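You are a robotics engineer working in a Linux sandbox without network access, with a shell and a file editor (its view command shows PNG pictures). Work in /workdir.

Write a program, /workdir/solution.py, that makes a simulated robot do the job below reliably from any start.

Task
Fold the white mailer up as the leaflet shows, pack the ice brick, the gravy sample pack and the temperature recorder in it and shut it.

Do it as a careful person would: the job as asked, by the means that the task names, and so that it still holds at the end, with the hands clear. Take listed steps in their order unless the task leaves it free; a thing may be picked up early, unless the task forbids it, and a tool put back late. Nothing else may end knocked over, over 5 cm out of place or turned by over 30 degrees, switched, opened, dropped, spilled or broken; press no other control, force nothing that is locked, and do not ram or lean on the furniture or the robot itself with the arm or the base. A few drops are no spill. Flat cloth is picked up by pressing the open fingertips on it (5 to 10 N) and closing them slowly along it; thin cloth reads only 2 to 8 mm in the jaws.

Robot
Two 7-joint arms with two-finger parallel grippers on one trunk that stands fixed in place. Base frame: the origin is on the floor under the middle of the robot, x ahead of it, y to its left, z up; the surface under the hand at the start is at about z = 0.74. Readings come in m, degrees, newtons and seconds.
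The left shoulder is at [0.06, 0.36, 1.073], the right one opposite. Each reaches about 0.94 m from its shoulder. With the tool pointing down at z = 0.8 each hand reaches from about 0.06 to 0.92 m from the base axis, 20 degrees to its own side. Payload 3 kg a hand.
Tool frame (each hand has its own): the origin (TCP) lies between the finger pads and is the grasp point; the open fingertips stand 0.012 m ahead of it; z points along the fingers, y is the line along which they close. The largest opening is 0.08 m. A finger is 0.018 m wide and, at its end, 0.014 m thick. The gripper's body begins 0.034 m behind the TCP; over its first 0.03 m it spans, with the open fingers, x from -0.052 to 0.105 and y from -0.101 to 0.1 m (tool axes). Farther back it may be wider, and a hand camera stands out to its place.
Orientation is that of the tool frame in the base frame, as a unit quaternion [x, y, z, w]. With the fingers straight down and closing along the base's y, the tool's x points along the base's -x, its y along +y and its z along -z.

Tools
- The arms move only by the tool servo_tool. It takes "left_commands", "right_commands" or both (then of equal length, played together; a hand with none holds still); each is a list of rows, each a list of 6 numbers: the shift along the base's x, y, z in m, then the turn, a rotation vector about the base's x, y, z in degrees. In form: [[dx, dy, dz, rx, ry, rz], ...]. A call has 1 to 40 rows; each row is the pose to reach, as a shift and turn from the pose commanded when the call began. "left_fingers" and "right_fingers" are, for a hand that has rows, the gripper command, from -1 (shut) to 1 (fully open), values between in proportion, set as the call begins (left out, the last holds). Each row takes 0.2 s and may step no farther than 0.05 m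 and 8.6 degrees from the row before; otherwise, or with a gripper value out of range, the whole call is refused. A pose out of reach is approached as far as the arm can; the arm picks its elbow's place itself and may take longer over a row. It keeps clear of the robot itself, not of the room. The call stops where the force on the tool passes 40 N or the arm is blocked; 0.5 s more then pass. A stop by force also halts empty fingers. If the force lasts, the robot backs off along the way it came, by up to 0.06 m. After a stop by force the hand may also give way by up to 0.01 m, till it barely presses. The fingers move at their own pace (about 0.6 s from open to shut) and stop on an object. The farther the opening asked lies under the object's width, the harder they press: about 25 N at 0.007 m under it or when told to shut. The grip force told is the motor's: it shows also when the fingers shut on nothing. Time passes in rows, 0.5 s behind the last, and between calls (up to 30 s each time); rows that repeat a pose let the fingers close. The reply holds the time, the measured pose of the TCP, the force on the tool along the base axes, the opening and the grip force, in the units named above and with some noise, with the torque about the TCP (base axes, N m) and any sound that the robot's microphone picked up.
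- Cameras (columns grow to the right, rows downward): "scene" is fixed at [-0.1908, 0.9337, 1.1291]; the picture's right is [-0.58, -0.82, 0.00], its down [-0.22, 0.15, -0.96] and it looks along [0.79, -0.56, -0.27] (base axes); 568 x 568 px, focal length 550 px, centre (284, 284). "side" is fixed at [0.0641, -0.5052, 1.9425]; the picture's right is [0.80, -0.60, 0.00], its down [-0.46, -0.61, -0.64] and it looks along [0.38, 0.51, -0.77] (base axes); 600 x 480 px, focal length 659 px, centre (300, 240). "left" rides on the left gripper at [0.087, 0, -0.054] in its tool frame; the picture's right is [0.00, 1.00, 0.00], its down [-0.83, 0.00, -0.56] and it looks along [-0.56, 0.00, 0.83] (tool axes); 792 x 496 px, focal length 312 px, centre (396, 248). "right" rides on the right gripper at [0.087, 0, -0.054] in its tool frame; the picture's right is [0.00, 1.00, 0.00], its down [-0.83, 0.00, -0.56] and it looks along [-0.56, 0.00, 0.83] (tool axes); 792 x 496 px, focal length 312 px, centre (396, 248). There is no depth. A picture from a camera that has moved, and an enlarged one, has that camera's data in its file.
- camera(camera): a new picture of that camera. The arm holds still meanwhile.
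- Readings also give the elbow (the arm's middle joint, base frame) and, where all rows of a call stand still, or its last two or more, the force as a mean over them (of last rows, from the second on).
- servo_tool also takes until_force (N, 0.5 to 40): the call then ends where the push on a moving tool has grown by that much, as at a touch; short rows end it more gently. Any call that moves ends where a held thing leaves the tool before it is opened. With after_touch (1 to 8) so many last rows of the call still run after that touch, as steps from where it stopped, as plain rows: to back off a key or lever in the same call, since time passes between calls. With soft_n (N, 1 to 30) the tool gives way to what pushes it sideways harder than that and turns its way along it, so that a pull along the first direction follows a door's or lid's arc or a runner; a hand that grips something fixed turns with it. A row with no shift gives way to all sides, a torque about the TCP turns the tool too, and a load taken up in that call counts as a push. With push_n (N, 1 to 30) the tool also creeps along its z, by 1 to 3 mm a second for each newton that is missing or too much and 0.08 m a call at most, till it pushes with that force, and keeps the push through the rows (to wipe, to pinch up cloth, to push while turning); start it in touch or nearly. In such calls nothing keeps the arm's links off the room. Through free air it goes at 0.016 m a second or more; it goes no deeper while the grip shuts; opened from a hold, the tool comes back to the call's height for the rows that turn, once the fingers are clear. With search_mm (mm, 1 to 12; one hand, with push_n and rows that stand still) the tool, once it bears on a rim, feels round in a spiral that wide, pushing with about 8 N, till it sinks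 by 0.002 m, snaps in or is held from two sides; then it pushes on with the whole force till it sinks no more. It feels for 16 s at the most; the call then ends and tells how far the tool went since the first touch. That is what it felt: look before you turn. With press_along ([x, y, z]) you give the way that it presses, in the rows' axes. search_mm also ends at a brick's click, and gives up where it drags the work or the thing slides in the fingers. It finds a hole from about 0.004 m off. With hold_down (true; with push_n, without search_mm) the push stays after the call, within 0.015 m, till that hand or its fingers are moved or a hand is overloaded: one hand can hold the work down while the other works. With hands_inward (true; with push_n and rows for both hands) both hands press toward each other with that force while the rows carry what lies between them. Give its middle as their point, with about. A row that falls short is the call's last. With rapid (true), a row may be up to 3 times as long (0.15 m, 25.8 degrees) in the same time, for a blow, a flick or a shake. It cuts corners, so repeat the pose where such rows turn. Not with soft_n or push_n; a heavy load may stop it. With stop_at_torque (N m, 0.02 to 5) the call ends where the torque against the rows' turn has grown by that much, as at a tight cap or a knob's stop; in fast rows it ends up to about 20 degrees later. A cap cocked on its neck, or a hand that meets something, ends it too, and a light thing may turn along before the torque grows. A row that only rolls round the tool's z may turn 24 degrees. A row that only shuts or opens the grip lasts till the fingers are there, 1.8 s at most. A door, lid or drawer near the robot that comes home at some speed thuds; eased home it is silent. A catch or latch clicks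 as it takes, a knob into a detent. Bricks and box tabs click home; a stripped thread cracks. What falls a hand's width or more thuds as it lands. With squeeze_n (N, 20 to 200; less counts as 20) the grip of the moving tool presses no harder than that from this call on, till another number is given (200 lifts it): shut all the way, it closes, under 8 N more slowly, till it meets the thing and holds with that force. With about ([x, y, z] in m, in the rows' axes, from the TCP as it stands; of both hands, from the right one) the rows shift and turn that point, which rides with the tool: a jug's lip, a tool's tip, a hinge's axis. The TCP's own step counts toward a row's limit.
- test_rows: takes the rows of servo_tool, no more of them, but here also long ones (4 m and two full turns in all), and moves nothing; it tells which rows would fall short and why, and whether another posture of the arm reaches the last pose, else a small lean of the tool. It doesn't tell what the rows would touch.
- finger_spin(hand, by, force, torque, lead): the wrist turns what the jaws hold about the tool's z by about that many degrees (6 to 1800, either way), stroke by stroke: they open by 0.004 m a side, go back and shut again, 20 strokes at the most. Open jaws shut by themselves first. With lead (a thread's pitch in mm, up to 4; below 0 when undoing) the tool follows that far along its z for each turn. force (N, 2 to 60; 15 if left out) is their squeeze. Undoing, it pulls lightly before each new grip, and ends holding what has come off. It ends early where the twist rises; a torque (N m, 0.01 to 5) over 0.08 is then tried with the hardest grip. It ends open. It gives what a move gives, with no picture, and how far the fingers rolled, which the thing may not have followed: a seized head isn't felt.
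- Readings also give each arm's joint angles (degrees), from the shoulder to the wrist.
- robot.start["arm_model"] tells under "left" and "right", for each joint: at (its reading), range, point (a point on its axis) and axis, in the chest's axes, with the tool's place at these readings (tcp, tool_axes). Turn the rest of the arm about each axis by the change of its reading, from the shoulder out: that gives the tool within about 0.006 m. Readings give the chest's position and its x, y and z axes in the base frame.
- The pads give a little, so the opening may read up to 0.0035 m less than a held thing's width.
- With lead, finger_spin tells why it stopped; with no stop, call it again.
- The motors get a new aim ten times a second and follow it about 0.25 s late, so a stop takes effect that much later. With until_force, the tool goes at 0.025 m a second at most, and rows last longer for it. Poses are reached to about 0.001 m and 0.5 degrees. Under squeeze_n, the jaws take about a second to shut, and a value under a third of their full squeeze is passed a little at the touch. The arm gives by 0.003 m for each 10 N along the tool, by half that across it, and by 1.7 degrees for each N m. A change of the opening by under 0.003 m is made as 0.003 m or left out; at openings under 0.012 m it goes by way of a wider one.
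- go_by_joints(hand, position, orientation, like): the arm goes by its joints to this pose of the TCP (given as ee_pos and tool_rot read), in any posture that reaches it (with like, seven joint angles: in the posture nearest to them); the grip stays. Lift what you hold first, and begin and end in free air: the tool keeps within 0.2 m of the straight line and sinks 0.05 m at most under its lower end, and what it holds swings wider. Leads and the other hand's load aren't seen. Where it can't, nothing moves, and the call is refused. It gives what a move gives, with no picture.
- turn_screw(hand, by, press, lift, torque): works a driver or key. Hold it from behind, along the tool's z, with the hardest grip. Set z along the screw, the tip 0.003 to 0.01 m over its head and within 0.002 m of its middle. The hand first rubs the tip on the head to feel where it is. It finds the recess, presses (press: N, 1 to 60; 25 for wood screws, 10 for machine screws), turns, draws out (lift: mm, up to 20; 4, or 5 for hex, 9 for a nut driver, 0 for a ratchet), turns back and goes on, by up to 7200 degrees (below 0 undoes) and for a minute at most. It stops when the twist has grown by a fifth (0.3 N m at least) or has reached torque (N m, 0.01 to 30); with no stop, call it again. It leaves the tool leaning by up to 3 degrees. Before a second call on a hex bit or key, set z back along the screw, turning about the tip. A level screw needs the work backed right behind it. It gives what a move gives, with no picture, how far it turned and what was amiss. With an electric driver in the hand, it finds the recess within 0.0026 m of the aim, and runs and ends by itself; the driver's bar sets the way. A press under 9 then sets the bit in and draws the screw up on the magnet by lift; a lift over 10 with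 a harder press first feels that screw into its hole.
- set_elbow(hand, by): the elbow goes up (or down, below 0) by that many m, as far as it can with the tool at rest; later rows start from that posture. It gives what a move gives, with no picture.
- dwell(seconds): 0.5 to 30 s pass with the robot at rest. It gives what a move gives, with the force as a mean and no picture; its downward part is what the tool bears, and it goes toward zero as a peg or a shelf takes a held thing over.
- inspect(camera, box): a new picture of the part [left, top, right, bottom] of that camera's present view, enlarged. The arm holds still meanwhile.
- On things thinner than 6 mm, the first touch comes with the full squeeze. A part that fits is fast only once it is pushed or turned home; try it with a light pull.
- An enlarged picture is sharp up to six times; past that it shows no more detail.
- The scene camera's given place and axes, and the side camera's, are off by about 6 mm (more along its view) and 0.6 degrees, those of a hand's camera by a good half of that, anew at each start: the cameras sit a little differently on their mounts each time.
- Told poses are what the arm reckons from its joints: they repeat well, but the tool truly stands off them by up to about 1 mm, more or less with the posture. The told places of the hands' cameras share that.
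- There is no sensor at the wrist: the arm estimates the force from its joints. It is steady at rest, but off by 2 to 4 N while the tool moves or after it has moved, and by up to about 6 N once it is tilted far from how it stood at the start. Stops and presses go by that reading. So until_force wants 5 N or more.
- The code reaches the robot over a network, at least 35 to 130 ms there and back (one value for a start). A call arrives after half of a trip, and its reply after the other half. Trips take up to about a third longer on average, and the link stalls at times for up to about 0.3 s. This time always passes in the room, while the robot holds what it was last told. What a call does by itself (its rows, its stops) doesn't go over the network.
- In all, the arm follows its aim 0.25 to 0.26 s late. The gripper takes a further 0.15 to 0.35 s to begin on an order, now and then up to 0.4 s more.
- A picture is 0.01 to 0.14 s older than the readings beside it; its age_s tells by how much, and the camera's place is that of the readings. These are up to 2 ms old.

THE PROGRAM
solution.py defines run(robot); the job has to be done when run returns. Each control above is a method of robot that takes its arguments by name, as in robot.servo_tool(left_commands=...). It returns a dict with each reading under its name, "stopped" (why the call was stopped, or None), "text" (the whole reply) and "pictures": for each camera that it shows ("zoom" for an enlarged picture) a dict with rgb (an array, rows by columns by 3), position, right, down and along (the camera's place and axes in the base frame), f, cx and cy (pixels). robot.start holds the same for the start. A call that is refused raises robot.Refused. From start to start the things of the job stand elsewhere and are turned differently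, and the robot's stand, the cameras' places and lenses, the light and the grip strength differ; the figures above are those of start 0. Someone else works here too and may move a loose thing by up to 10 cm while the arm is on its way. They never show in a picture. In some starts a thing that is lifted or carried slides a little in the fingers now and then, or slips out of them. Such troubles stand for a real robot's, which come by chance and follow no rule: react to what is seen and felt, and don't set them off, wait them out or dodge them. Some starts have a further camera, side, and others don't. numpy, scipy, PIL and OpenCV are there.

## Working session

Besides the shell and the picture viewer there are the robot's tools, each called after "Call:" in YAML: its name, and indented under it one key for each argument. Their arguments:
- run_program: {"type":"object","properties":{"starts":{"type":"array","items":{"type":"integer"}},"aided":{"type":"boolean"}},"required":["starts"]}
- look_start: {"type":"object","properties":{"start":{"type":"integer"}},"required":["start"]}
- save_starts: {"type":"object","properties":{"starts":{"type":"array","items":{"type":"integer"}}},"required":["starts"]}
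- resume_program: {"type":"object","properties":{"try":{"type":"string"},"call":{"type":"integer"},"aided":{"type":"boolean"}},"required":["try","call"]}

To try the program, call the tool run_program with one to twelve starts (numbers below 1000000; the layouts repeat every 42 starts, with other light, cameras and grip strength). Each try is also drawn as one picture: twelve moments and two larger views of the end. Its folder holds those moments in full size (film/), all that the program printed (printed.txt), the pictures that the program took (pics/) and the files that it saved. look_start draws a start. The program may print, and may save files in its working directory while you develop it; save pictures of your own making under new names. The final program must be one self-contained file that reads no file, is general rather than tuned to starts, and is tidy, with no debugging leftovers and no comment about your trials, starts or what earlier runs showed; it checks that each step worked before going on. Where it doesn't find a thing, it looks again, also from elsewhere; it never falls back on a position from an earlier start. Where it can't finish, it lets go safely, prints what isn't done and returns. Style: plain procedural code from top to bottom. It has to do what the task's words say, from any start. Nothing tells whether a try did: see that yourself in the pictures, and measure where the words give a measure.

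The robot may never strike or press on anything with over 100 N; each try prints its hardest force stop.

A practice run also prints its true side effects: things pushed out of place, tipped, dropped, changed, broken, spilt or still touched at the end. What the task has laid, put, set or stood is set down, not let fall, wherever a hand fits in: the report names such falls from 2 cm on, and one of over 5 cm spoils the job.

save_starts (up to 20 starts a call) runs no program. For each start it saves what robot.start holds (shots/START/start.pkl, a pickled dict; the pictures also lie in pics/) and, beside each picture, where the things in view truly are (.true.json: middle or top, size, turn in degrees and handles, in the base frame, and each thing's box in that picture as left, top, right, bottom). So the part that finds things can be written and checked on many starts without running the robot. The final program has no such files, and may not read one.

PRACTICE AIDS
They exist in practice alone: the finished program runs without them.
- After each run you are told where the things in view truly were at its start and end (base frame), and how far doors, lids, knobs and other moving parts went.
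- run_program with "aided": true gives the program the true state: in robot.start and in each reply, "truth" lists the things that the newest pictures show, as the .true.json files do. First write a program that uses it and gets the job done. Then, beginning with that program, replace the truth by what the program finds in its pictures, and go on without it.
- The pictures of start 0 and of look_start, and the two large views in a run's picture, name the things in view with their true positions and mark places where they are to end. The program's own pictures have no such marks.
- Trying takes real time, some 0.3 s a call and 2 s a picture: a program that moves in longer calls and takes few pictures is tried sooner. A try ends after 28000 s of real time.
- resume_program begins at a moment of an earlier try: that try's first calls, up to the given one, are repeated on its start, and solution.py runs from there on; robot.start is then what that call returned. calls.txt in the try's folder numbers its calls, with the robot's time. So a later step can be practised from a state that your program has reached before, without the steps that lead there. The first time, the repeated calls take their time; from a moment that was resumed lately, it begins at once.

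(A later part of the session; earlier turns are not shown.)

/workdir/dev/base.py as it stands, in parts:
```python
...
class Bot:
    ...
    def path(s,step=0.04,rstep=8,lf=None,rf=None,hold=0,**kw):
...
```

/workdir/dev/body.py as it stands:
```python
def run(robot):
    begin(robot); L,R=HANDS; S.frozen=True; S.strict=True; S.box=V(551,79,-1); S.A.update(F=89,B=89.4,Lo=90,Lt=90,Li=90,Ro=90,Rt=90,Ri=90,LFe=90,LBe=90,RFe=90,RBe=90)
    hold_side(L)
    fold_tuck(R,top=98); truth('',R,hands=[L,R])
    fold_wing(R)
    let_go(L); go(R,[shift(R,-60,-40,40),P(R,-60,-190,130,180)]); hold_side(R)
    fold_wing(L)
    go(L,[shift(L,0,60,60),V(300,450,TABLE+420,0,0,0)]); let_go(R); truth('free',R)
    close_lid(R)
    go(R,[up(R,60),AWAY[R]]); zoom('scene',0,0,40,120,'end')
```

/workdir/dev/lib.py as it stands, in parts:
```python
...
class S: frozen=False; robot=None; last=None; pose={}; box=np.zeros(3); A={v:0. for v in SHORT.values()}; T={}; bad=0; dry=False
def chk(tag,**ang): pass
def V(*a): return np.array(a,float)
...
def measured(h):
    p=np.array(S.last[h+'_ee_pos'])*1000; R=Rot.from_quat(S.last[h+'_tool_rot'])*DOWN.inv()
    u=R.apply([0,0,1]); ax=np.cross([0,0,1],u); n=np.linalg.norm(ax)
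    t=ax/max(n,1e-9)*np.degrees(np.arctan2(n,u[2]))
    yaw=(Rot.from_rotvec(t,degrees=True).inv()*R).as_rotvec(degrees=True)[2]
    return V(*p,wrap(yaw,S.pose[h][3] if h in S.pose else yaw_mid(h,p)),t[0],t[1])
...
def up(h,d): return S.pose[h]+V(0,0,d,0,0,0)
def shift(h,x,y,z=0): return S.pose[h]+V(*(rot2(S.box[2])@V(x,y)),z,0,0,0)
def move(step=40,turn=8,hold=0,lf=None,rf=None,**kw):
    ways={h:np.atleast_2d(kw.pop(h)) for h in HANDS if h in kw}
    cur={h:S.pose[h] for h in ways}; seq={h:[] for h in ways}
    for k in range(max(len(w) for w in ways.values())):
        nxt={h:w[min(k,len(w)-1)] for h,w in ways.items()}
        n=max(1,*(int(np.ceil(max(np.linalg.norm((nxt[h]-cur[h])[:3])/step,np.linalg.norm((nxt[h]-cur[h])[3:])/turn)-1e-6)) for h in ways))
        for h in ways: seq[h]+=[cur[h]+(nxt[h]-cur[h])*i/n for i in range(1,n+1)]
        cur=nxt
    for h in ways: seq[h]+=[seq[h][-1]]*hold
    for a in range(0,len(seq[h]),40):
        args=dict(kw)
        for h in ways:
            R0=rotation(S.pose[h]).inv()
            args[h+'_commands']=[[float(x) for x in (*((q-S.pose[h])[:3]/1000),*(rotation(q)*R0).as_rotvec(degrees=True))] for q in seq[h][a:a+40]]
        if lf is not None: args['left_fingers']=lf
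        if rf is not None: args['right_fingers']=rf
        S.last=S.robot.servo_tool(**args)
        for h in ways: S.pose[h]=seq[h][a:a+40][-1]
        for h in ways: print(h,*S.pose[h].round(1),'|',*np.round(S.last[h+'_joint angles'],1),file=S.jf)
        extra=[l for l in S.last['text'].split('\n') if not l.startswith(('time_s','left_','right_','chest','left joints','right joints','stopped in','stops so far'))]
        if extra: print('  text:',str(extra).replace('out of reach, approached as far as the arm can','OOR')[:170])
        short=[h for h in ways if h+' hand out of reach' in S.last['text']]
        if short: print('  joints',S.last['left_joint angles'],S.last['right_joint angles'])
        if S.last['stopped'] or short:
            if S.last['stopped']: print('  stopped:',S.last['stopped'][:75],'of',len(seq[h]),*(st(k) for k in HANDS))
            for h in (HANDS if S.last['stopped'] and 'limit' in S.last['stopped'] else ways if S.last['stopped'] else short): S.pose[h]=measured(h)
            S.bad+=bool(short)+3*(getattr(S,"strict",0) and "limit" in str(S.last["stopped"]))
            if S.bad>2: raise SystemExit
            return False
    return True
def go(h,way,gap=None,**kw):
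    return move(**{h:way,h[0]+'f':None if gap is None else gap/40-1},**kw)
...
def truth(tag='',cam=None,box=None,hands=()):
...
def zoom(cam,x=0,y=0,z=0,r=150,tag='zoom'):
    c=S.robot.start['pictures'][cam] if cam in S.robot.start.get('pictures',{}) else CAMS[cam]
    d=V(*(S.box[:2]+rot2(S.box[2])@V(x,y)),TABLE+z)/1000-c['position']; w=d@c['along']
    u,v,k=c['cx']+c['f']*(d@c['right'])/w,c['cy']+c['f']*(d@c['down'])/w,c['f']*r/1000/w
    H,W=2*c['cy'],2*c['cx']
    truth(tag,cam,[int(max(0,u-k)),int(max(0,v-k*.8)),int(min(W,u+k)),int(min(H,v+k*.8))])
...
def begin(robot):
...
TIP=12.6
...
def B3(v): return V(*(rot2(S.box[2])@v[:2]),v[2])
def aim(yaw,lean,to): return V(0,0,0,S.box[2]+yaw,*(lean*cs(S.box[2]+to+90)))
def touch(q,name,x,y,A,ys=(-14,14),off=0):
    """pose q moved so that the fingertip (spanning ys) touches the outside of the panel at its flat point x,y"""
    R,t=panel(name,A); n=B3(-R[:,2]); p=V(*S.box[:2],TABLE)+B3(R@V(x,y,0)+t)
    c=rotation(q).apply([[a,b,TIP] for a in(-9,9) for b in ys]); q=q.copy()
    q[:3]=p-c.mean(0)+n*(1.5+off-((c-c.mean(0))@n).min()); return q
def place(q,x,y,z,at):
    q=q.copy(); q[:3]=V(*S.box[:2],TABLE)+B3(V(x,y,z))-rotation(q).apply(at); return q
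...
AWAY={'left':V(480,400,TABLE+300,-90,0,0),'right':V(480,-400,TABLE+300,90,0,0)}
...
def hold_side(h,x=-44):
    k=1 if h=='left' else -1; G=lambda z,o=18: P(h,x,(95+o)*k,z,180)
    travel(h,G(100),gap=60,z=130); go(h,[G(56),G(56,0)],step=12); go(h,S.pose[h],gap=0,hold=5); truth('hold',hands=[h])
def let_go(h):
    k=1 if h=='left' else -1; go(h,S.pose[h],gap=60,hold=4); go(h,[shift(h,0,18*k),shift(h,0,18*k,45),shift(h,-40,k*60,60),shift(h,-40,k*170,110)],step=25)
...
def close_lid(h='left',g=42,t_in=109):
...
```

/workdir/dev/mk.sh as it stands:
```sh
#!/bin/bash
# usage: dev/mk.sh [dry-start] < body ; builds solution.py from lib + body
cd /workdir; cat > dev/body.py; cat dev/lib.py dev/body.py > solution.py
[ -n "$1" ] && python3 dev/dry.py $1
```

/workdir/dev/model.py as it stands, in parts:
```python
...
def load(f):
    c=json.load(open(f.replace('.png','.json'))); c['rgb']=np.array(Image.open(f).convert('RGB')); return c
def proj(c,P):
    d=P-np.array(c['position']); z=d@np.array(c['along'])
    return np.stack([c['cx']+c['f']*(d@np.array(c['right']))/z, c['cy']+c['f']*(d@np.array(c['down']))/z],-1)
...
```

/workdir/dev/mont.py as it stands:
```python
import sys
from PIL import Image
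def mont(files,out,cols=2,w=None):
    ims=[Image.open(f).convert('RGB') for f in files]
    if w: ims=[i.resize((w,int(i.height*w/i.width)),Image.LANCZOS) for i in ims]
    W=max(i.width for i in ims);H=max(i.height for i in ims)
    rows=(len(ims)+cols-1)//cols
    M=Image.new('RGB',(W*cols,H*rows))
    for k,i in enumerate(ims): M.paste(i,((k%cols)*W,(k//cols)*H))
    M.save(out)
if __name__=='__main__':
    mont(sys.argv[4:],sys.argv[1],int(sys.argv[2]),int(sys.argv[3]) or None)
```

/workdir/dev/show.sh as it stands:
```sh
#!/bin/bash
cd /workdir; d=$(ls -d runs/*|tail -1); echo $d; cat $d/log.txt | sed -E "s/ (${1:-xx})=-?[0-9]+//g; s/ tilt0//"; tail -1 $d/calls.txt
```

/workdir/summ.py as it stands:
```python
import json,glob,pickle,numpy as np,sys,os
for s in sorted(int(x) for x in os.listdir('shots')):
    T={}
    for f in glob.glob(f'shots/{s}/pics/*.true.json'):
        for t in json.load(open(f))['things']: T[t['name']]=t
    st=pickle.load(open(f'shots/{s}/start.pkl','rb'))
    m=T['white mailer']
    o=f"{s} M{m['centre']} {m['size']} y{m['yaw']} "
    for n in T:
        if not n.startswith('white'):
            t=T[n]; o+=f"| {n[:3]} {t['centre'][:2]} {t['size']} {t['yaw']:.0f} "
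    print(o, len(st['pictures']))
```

View /workdir/pics/a.png

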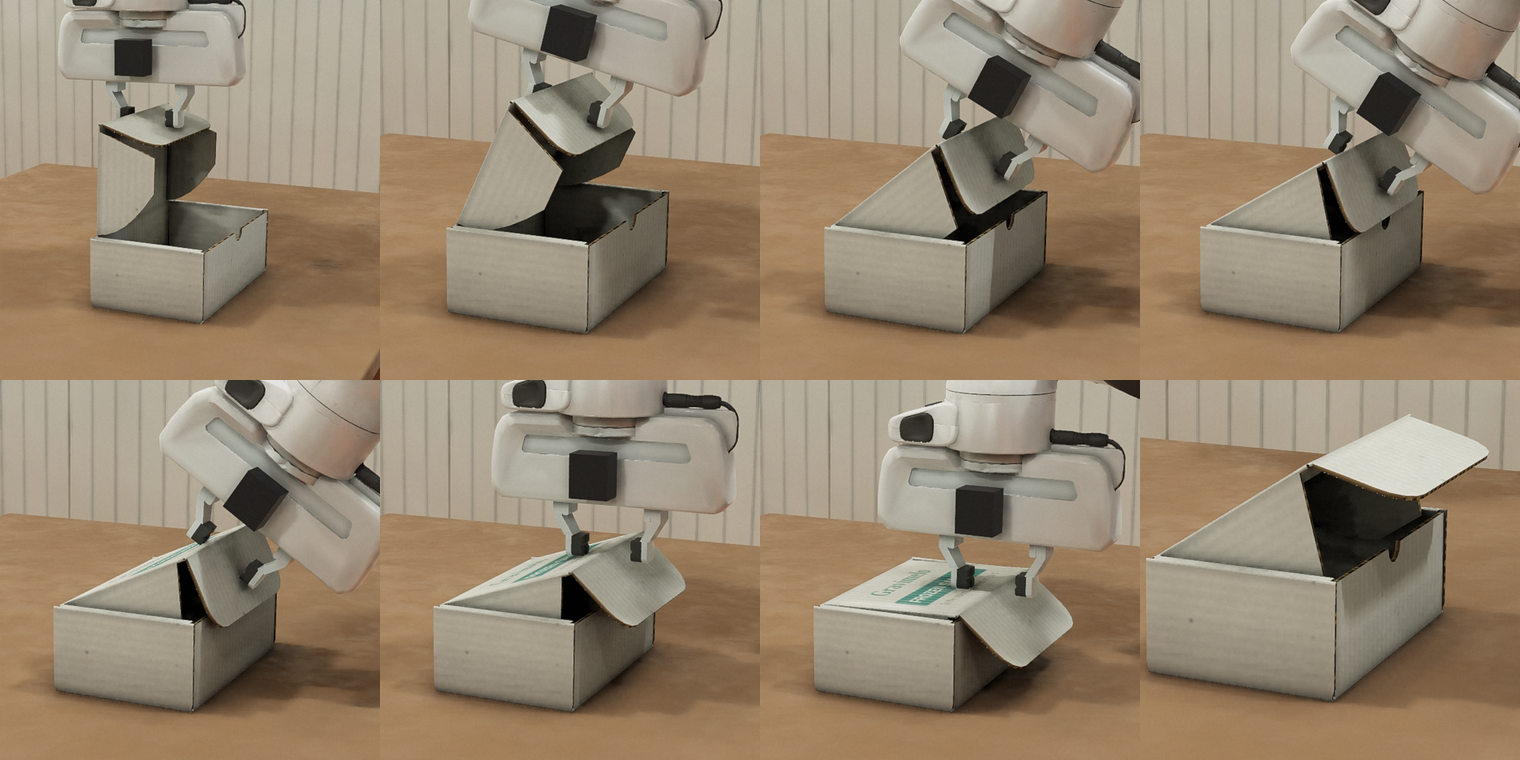

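```bash
cd /workdir && sed -n '290,300p' runs/070_start3/calls.txt | tr '\n' ';'; python3 - <<'EOF'
s=open('/workdir/dev/lib.py').read()
s=s.replace("        if S.last['stopped'] or short:","""        if S.last['stopped'] and 'held thing' in S.last['stopped']:
            print('  ',S.last['stopped']); import re; row=int(re.search(r'row (\\d+)',S.last['stopped'])[1])
            for h in ways: S.pose[h]=measured(h)
            return move(**{h:seq[h][a+row-1:] for h in ways},step=step,turn=turn,**kw)
        if S.last['stopped'] or short:""")
s+='''def backstop(h,y=66,z=56,press=1):
    k=1 if h=='left' else -1; d=70*k
    T=lambda off: touch(aim(d,74,d),'B',58.9+z,y*k,S.A,off=off)
    go(h,[shift(h,40,30*k),T(25)+V(*B3(V(0,90*k,10)),0,0,0),T(15)],gap=0,step=25); go(h,T(-press),step=4); chk('stop')
'''
open('/workdir/dev/lib.py','w').write(s)
EOF
dev/mk.sh 3 <<'EOF'
def run(robot):
    begin(robot); L,R=HANDS; S.frozen=True; S.strict=True; S.box=V(552,77,-1); S.A.update(F=89,B=90,Lo=90,Lt=90,Li=90,Ro=90,Rt=90,Ri=90,LFe=90,LBe=90,RFe=90,RBe=90,Lw=92,Rw=92,tuck=56,lid=0)
    if S.dry: move(**AWAY); hold_side(R); go(L,place(aim(90,82,90),40,190,135,(0,0,TIP)))
    backstop(L); let_go(R); truth('free',R)
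    close_lid(R,t_in=113)
    go(R,[up(R,60),AWAY[R]]); go(L,[shift(L,20,0),shift(L,20,80,30)]); zoom('scene',0,0,40,120,'end')
EOF
```

```text
290 657.7 s camera;291 659.8 s servo_tool;292 662.2 s servo_tool;293 662.2 s camera;294 666.8 s servo_tool;295 668.9 s servo_tool;296 671.7 s servo_tool;297 671.7 s camera;298 676.3 s servo_tool;299 679.3 s servo_tool;300 679.3 s inspect;  chk stop left tip1/B:1 fin1/B:3 tip1/lid:2 fin1/lid:3 fin1/Lo:2 fin1/LBe:3 fin1/Lw:3
  chk stop right tip1/Ro:2 tip-1/Ro:-5 fin-1/Ro:-1 fin1/Rt:1 fin-1/Rt:1 tip1/Ri:-5 fin1/Ri:-1 tip-1/Ri:2 tip1/RFe:-2 fin1/RFe:2 tip-1/RFe:-1 fin-1/RFe:2 aux/Rw:-5 wrist/Rw:1
  chk v left tip1/B:1 fin1/B:3 tip1/lid:2 fin1/lid:3 fin1/Lo:2 fin1/LBe:3 fin1/Lw:3
  chk v right tip-1/lid:2 tip1/tuck:-0 tip-1/tuck:2
  chk 25 left tip1/B:1 fin1/B:3 tip1/lid:2 fin1/lid:3 fin1/Lo:2 fin1/LBe:3
  chk 25 right tip-1/lid:0 tip1/tuck:1
  chk 50 left tip1/B:1 fin1/B:3 tip1/lid:2 fin1/lid:3 fin1/Lo:2 fin1/LBe:3
  chk 50 right tip-1/lid:1 tip1/tuck:2
  chk 57 left tip1/B:1 fin1/B:3 tip1/lid:2 fin1/lid:3 fin1/Lo:2 fin1/LBe:3
  chk 57 right tip-1/lid:0 tip1/tuck:2
  chk 63 left tip1/B:1 fin1/B:3 tip1/lid:2 fin1/lid:3 fin1/Lo:2 fin1/LBe:3
  chk 63 right tip-1/lid:1 tip1/tuck:1
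dry done 21 calls
```

```bash
cd /workdir && sed -i 's/def backstop(h,y=66,z=56/def backstop(h,y=66,z=48/' dev/lib.py && cat dev/lib.py dev/body.py > solution.py
```

```text
(no output)
```

Call:
resume_program:
  try: "070_start3"
  call: 293
  aided: true

```text
start 3: the program ran to its end; ended at 737 s after 32 calls; force stops 0; side effects: none; picture: runs/071_start3/film.png
truly, at the start (base frame, m): white mailer middle [0.541, 0.143, 0.741], turned -26.0 degrees; ice brick middle [0.419, -0.265, 0.748], turned 35.0 degrees; white mailer inside top [0.543, 0.146, 0.743], turned -26.0 degrees; gravy sample pack middle [0.68, -0.27, 0.748], turned -150.0 degrees; temperature recorder middle [0.562, -0.197, 0.748], turned 64.0 degrees; white mailer right back ear middle [0.691, 0.173, 0.741], turned to 0.0 degrees (shut 90.0, open 0.0); white mailer back wall middle [0.582, 0.227, 0.741], turned to -0.0 degrees (shut 90.0, open 0.0); white mailer right lid wing middle [0.723, 0.261, 0.741], turned to 0.0 degrees (shut 90.0, open 0.0); white mailer right outer wall middle [0.661, 0.085, 0.741], turned to -0.0 degrees (shut 90.0, open 0.0); white mailer lid middle [0.622, 0.31, 0.741], turned to -0.0 degrees (shut 90.0, open 0.0); white mailer right wall top middle [0.695, 0.069, 0.741], turned to 0.0 degrees (shut 90.0, open 0.0); white mailer right inner wall middle [0.729, 0.052, 0.741], turned to 0.0 degrees (shut 90.0, open 0.0); white mailer right front ear middle [0.61, 0.007, 0.741], turned to -0.0 degrees (shut 90.0, open 0.0); white mailer left back ear middle [0.472, 0.279, 0.741], turned to 0.0 degrees (shut 90.0, open 0.0); white mailer front wall middle [0.501, 0.059, 0.741], turned to 0.0 degrees (shut 90.0, open 0.0); white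 mailer tuck flap middle [0.66, 0.389, 0.741], turned to -0.0 degrees (shut 90.0, open 0.0)
truly, at the end (base frame, m): white mailer middle [0.553, 0.077, 0.741], turned -89.0 degrees; ice brick middle [0.555, 0.103, 0.751], turned 1.0 degrees; white mailer inside top [0.557, 0.077, 0.743], turned -89.0 degrees; gravy sample pack middle [0.555, 0.047, 0.751], turned -179.0 degrees; temperature recorder middle [0.555, 0.075, 0.768], turned 1.0 degrees; white mailer left wall top middle [0.552, 0.172, 0.811], turned to 87.3 degrees (shut 90.0, open 0.0); white mailer left outer wall middle [0.552, 0.175, 0.776], turned to 89.6 degrees (shut 90.0, open 0.0); white mailer left lid wing middle [0.553, 0.163, 0.782], turned to 92.0 degrees (shut 90.0, open 0.0); white mailer left inner wall middle [0.552, 0.168, 0.777], turned to 92.0 degrees (shut 90.0, open 0.0); white mailer left front ear middle [0.519, 0.171, 0.775], turned to 89.5 degrees (shut 90.0, open 0.0); white mailer back wall middle [0.611, 0.077, 0.776], turned to 90.9 degrees (shut 90.0, open 0.0); white mailer lid middle [0.553, 0.077, 0.808], turned to 91.4 degrees (shut 90.0, open 0.0); white mailer tuck flap middle [0.497, 0.076, 0.775], turned to 88.2 degrees (shut 90.0, open 0.0); white mailer front wall middle [0.494, 0.076, 0.776], turned to 89.4 degrees (shut 90.0, open 0.0); white mailer right lid wing middle [0.555, -0.009, 0.782], turned to 92.5 degrees (shut 90.0, open 0.0); white mailer right wall top middle [0.554, -0.019, 0.811], turned to 85.5 degrees (shut 90.0, open 0.0)
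truly, parts that move: white mailer right back ear turns from 90 (shut) to 0 (open) degrees: 0 at the start, 0 to 0 on the way, 0 at the end; white mailer back wall turns from 90 (shut) to 0 (open) degrees: -0 at the start, -0 to 91.1 on the way, 90.9 at the end; white mailer right lid wing turns from 90 (shut) to 0 (open) degrees: 0 at the start, 0 to 154.9 on the way, 92.5 at the end; white mailer right outer wall turns from 90 (shut) to 0 (open) degrees: -0 at the start, -0 to 90.2 on the way, 89.6 at the end; white mailer lid turns from 90 (shut) to 0 (open) degrees: -0 at the start, -1 to 91.4 on the way, 91.4 at the end; white mailer right wall top turns from 90 (shut) to 0 (open) degrees: 0 at the start, 0 to 87.5 on the way, 85.5 at the end; white mailer right inner wall turns from 90 (shut) to 0 (open) degrees: 0 at the start, 0 to 93.9 on the way, 93.9 at the end; white mailer right front ear turns from 90 (shut) to 0 (open) degrees: -0 at the start, -0 to 89.8 on the way, 89.5 at the end
```

```bash
cd /workdir && dev/show.sh 'Lt|Rt|Lo|Ro|Li|Ri|LFe|RFe|LBe|RBe|F'; d=$(ls -d runs/*|tail -1); python3 dev/mont.py pics/a.png 4 380 $(ls $d/pics/*_zoom.png | tail -4)
```

```text
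runs/071_start3
[begin]  M(552,77,1) th-1 Rw=100 Lw=92 B=91
[free]  d(0,0,1) th-1 B=91 Lw=92 tuck=56 Rw=93
[V]  d(0,0,1) th-1 tuck=111 B=90 Lw=92 Rw=93
[l25]  d(0,0,1) th-1 tuck=112 lid=22 B=91 Lw=92 Rw=93
r box[ -1.9   0.1 162.9] e[0.6 0.1 1.7] F[-0.4  2.2  5.4] g42.3
[l50]  d(1,0,1) th-1 tuck=111 lid=48 B=91 Lw=92 Rw=92
r box[-30.7   0.4 128.7] e[-0.7  0.4  1.2] F[-0.6  1.8  1.8] g42.3
[l57]  d(1,0,1) th-1 tuck=110 lid=55 B=91 Lw=92 Rw=92
r box[-35.8   0.5 118.2] e[-0.9  0.5  1.5] F[-3.5  1.4  3.5] g42.3
[l63]  d(2,0,1) th0 tuck=109 lid=61 B=91 Lw=92 Rw=92
r box[-39.5   0.7 108.4] e[-1.4  0.7  1.2] F[-2.7  3.9  2.1] g42.6
[upright]  d(1,-1,1) th1 tuck=104 lid=67 B=91 Lw=92 Rw=92
[90]  d(1,0,1) th1 lid=89 tuck=91 B=91 Lw=92 Rw=92 r box[-43.2   0.7  84.9] e[-0.2  0.7  0.3] F[-0.2  1.4  1.5] g41.6
[pressed]  d(1,0,1) th1 lid=91 tuck=88 Lw=92 B=91 Rw=92
r box[-42.8   0.7  81.2] e[0.1 0.7 2.2] F[-1.5  1.1  4.7] g41.6
[off]  d(1,0,1) th1 Lw=92 B=91 lid=91 tuck=88 Rw=92
[later]  d(1,0,1) th1 Lw=92 B=91 lid=91 tuck=88 Rw=92
[end]  d(1,0,1) th1 Lw=92 B=91 lid=91 tuck=88 Rw=92
325 737.1 s inspect
```

View /workdir/pics/a.png

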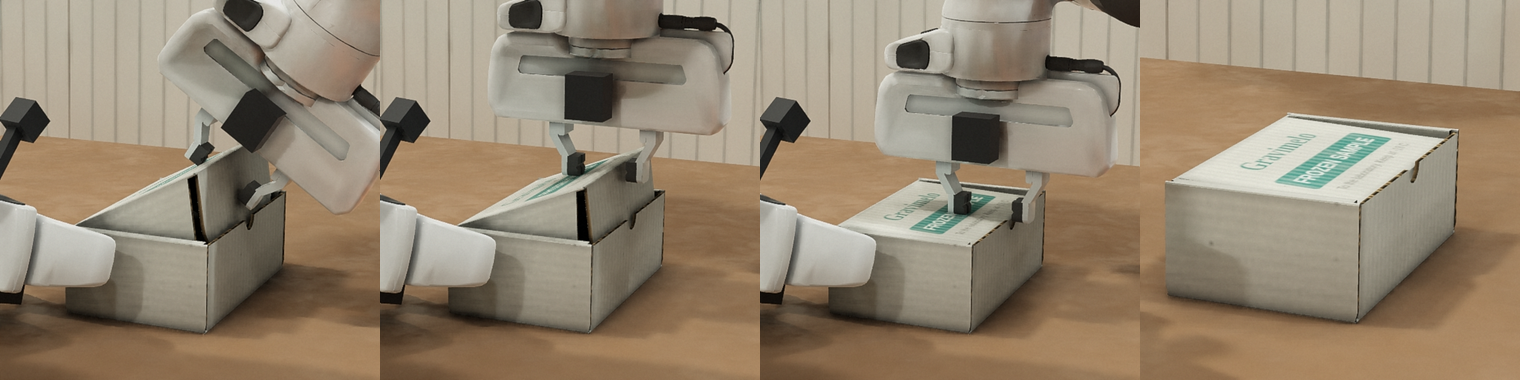

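```bash
cd /workdir && cp dev/lib.py dev/lib_071.py && python3 - <<'EOF'
from PIL import Image
W=Image.new('RGB',(5*316,4*198))
for i in range(20):
    im=Image.open(f'/workdir/shots/{i}/pics/000_left.png').convert('RGB').resize((316,198),Image.LANCZOS); W.paste(im,((i%5)*316,(i//5)*198))
W.save('/workdir/pics/a.png')
W=Image.new('RGB',(5*316,4*200))
for i in range(20):
    im=Image.open(f'/workdir/shots/{i}/pics/000_scene.png').convert('RGB'); w,h=im.size; im=im.crop((0,int(h*.2),w,int(h*.2+w*200/316))).resize((316,200),Image.LANCZOS); W.paste(im,((i%5)*316,(i//5)*200))
W.save('/workdir/pics/b.png')
EOF
python3 summ.py; ls shots/3 shots/3/pics
```

```text
0 M[0.456, 0.249, 0.741] [0.196, 0.118, 0.003] y-90.0 | ice [0.724, -0.153] [0.109, 0.052, 0.017] 23 | gra [0.674, -0.015] [0.085, 0.052, 0.017] -146 | tem [0.45, -0.114] [0.072, 0.036, 0.016] -122  4
1 M[0.435, 0.2, 0.741] [0.196, 0.118, 0.003] y-102.0 | ice [0.402, -0.209] [0.109, 0.052, 0.017] -109 | gra [0.566, -0.284] [0.085, 0.052, 0.017] 21 | tem [0.577, -0.107] [0.072, 0.036, 0.016] -46  4
2 M[0.548, 0.176, 0.741] [0.196, 0.118, 0.003] y-122.0 | ice [0.575, -0.138] [0.109, 0.052, 0.017] 76 | gra [0.445, -0.204] [0.085, 0.052, 0.017] 70 | tem [0.67, -0.254] [0.072, 0.036, 0.016] -46  4
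3 M[0.541, 0.143, 0.741] [0.196, 0.118, 0.003] y-26.0 | ice [0.419, -0.265] [0.109, 0.052, 0.017] 35 | gra [0.68, -0.27] [0.085, 0.052, 0.017] -150 | tem [0.562, -0.197] [0.072, 0.036, 0.016] 64  4
4 M[0.382, 0.284, 0.741] [0.196, 0.118, 0.003] y-72.0 | ice [0.665, -0.132] [0.109, 0.052, 0.017] 112 | gra [0.471, -0.058] [0.085, 0.052, 0.017] 14 | tem [0.328, -0.091] [0.072, 0.036, 0.016] 66  4
5 M[0.47, 0.168, 0.741] [0.196, 0.118, 0.003] y-79.0 | ice [0.391, -0.245] [0.109, 0.052, 0.017] 51 | gra [0.512, -0.143] [0.085, 0.052, 0.017] 165 | tem [0.649, -0.168] [0.072, 0.036, 0.016] 138  4
6 M[0.548, 0.261, 0.741] [0.196, 0.118, 0.003] y-130.0 | ice [0.489, -0.002] [0.109, 0.052, 0.017] 37 | gra [0.466, -0.153] [0.085, 0.052, 0.017] 33 | tem [0.707, -0.08] [0.072, 0.036, 0.016] 12  4
7 M[0.543, 0.179, 0.741] [0.196, 0.118, 0.003] y172.0 | ice [0.464, -0.238] [0.109, 0.052, 0.017] -20 | gra [0.641, -0.199] [0.085, 0.052, 0.017] 37 | tem [0.754, -0.03] [0.072, 0.036, 0.016] -61  4
8 M[0.508, 0.188, 0.741] [0.196, 0.118, 0.003] y-62.0 | ice [0.442, -0.203] [0.109, 0.052, 0.017] -98 | gra [0.568, -0.113] [0.085, 0.052, 0.017] 99 | tem [0.416, -0.053] [0.072, 0.036, 0.016] 66  4
9 M[0.588, 0.178, 0.741] [0.196, 0.118, 0.003] y-137.0 | ice [0.463, -0.301] [0.109, 0.052, 0.017] -46 | gra [0.546, -0.176] [0.085, 0.052, 0.017] 0 | tem [0.638, -0.132] [0.072, 0.036, 0.016] -98  4
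10 M[0.626, 0.175, 0.741] [0.196, 0.118, 0.003] y-52.0 | ice [0.56, -0.026] [0.109, 0.052, 0.017] 167 | gra [0.547, -0.136] [0.085, 0.052, 0.017] 18 | tem [0.837, -0.057] [0.072, 0.036, 0.016] 33  4
11 M[0.537, 0.253, 0.741] [0.196, 0.118, 0.003] y-96.0 | ice [0.465, -0.156] [0.109, 0.052, 0.017] -47 | gra [0.397, 0.034] [0.085, 0.052, 0.017] 104 | tem [0.639, -0.116] [0.072, 0.036, 0.016] -93  4
12 M[0.608, 0.291, 0.741] [0.196, 0.118, 0.003] y-19.0 | ice [0.527, -0.123] [0.109, 0.052, 0.017] 42 | gra [0.632, 0.064] [0.085, 0.052, 0.017] 117 | tem [0.743, 0.052] [0.072, 0.036, 0.016] 27  4
13 M[0.509, 0.205, 0.741] [0.196, 0.118, 0.003] y-91.0 | ice [0.441, -0.219] [0.109, 0.052, 0.017] 154 | gra [0.604, -0.243] [0.085, 0.052, 0.017] 106 | tem [0.697, -0.028] [0.072, 0.036, 0.016] -155  4
14 M[0.574, 0.244, 0.741] [0.196, 0.118, 0.003] y19.0 | ice [0.367, -0.027] [0.109, 0.052, 0.017] -167 | gra [0.491, 0.004] [0.085, 0.052, 0.017] 164 | tem [0.655, 0.025] [0.072, 0.036, 0.016] 20  4
15 M[0.535, 0.204, 0.741] [0.196, 0.118, 0.003] y-102.0 | ice [0.819, -0.145] [0.109, 0.052, 0.017] -64 | gra [0.634, -0.209] [0.085, 0.052, 0.017] -178 | tem [0.493, -0.128] [0.072, 0.036, 0.016] -150  4
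16 M[0.473, 0.165, 0.741] [0.196, 0.118, 0.003] y-113.0 | ice [0.36, -0.176] [0.109, 0.052, 0.017] -118 | gra [0.526, -0.186] [0.085, 0.052, 0.017] 18 | tem [0.501, -0.056] [0.072, 0.036, 0.016] 27  4
17 M[0.561, 0.145, 0.741] [0.196, 0.118, 0.003] y-100.0 | ice [0.391, -0.159] [0.109, 0.052, 0.017] 107 | gra [0.539, -0.188] [0.085, 0.052, 0.017] 69 | tem [0.7, -0.154] [0.072, 0.036, 0.016] -15  4
18 M[0.48, 0.222, 0.741] [0.196, 0.118, 0.003] y-74.0 | ice [0.464, -0.1] [0.109, 0.052, 0.017] -51 | gra [0.716, -0.084] [0.085, 0.052, 0.017] 43 | tem [0.583, -0.294] [0.072, 0.036, 0.016] 127  4
19 M[0.529, 0.244, 0.741] [0.196, 0.118, 0.003] y-113.0 | ice [0.462, -0.179] [0.109, 0.052, 0.017] -150 | gra [0.595, -0.152] [0.085, 0.052, 0.017] -38 | tem [0.778, -0.071] [0.072, 0.036, 0.016] -161  4
shots/3:
pics
start.pkl

shots/3/pics:
000_left.json
000_left.png
000_left.true.json
000_right.json
000_right.png
000_right.true.json
000_scene.json
000_scene.png
000_scene.true.json
000_side.json
000_side.png
000_side.true.json
```

View /workdir/pics/a.png

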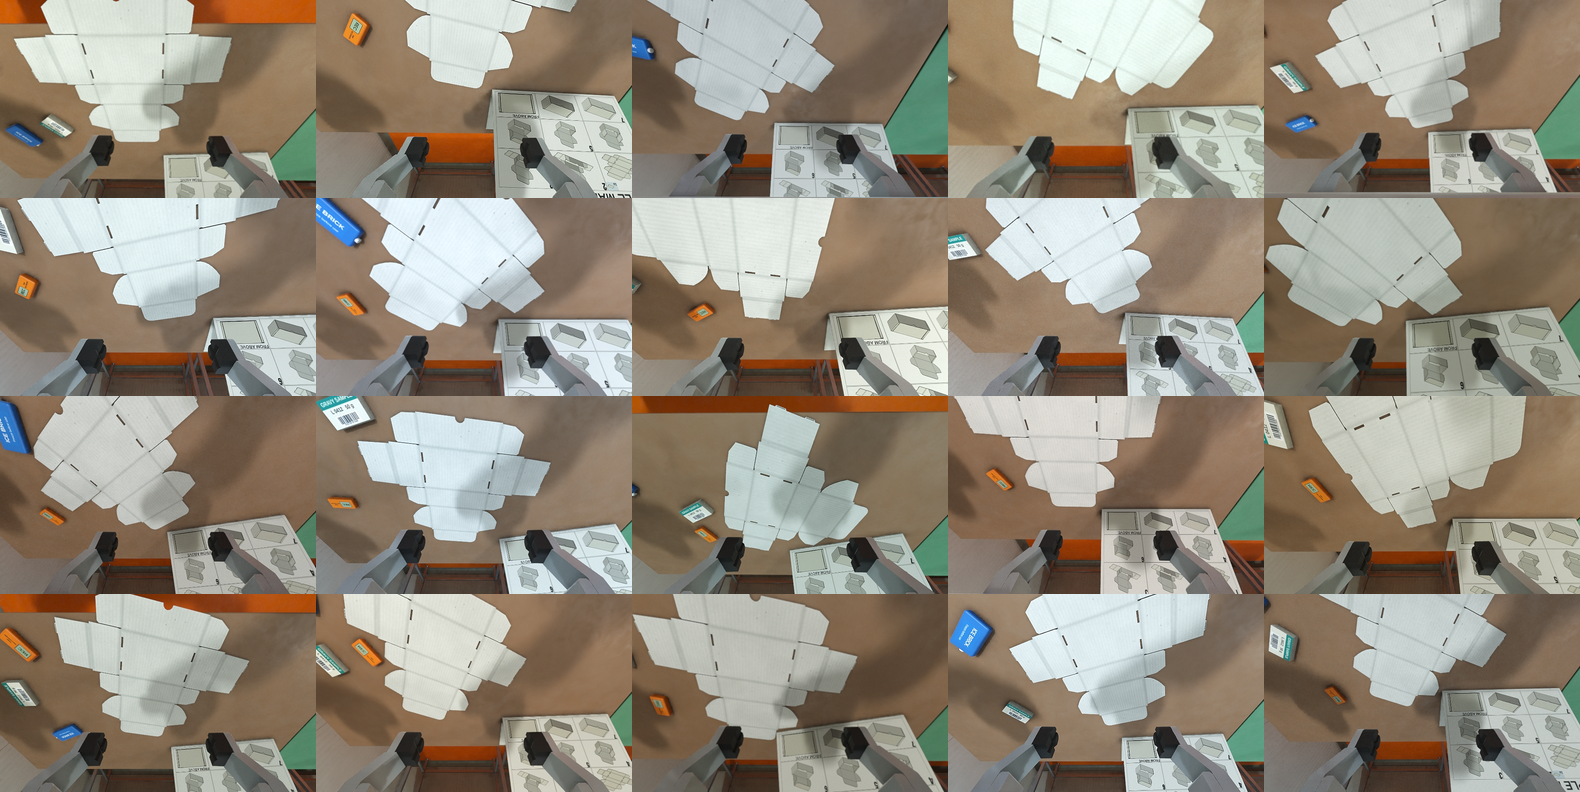

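View /workdir/pics/b.png

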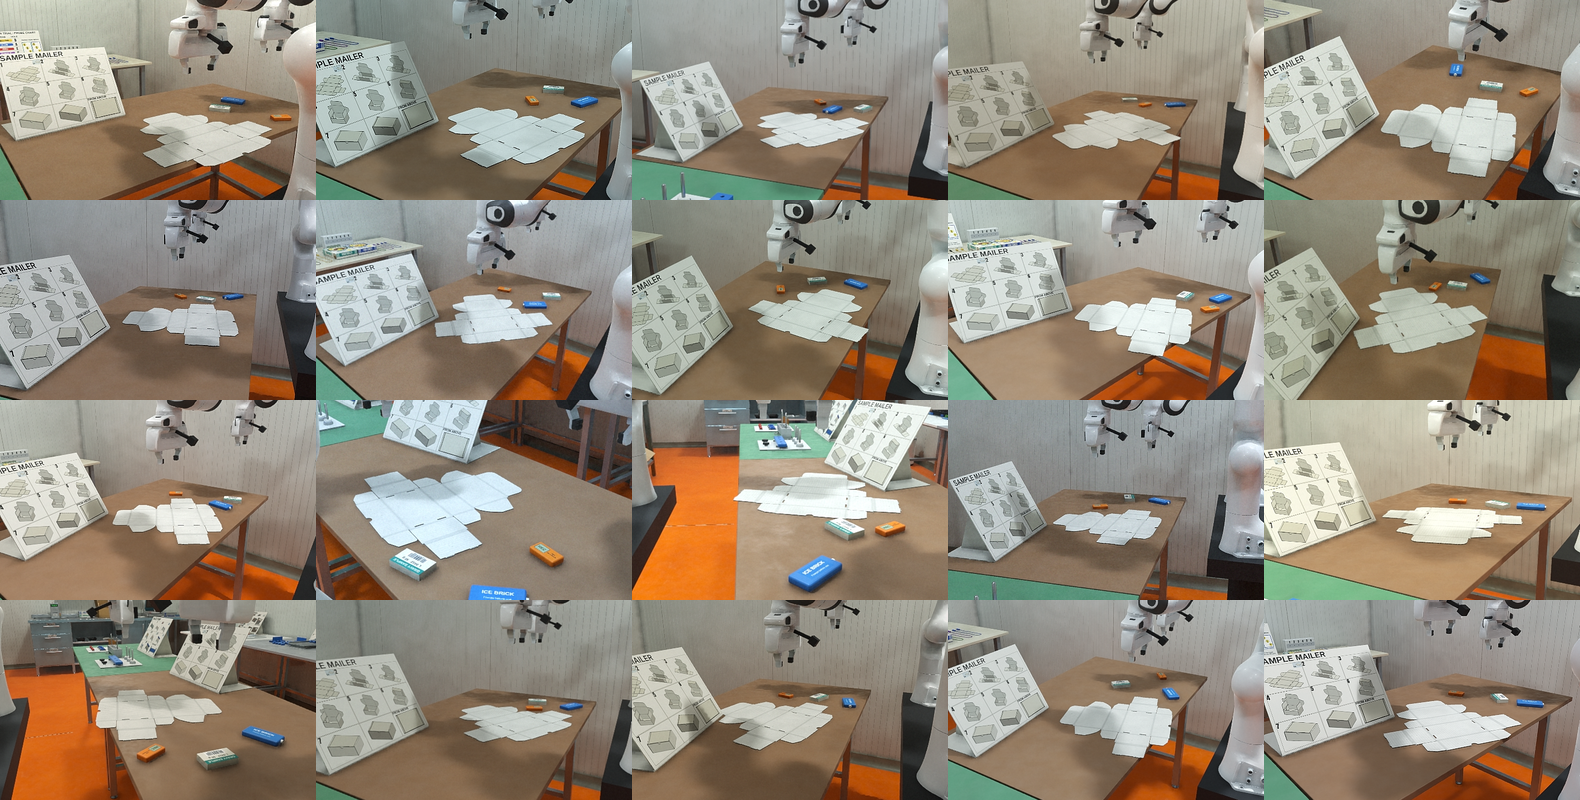

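```bash
cd /workdir && python3 - <<'EOF'
import sys,json,numpy as np,cv2; sys.path.insert(0,'dev')
import model
from PIL import Image
print({t['name'] for i in range(20) for c in ('scene','left') for t in json.load(open(f'shots/{i}/pics/000_{c}.true.json'))['things'] if 'mailer' not in t['name']})
s=5.2; xs=np.arange(1250,200,-s); ys=np.arange(800,-850,-s)
G=np.stack([*np.meshgrid(xs,ys,indexing='ij'),np.full((len(xs),len(ys)),740.)],-1)/1000
W=np.zeros((4*len(xs),5*len(ys),3),np.uint8)
for i in range(20):
    c=model.load(f'shots/{i}/pics/000_scene.png'); uv=model.proj(c,G).astype(np.float32)-.5
    im=cv2.remap(c['rgb'],uv[...,0],uv[...,1],cv2.INTER_LINEAR)
    for x in(400,750): r=int((1250-x)/s); im[r,::3]=(255,0,0)
    for y in(300,0,-500): r=int((800-y)/s); im[::3,r]=(0,0,255)
    im[0]=255; im[:,0]=255
    W[(i//5)*len(xs):(i//5+1)*len(xs),(i%5)*len(ys):(i%5+1)*len(ys)]=im
Image.fromarray(W).save('pics/a.png')
EOF
```

```text
{'temperature recorder', 'gravy sample pack', 'ice brick'}
```

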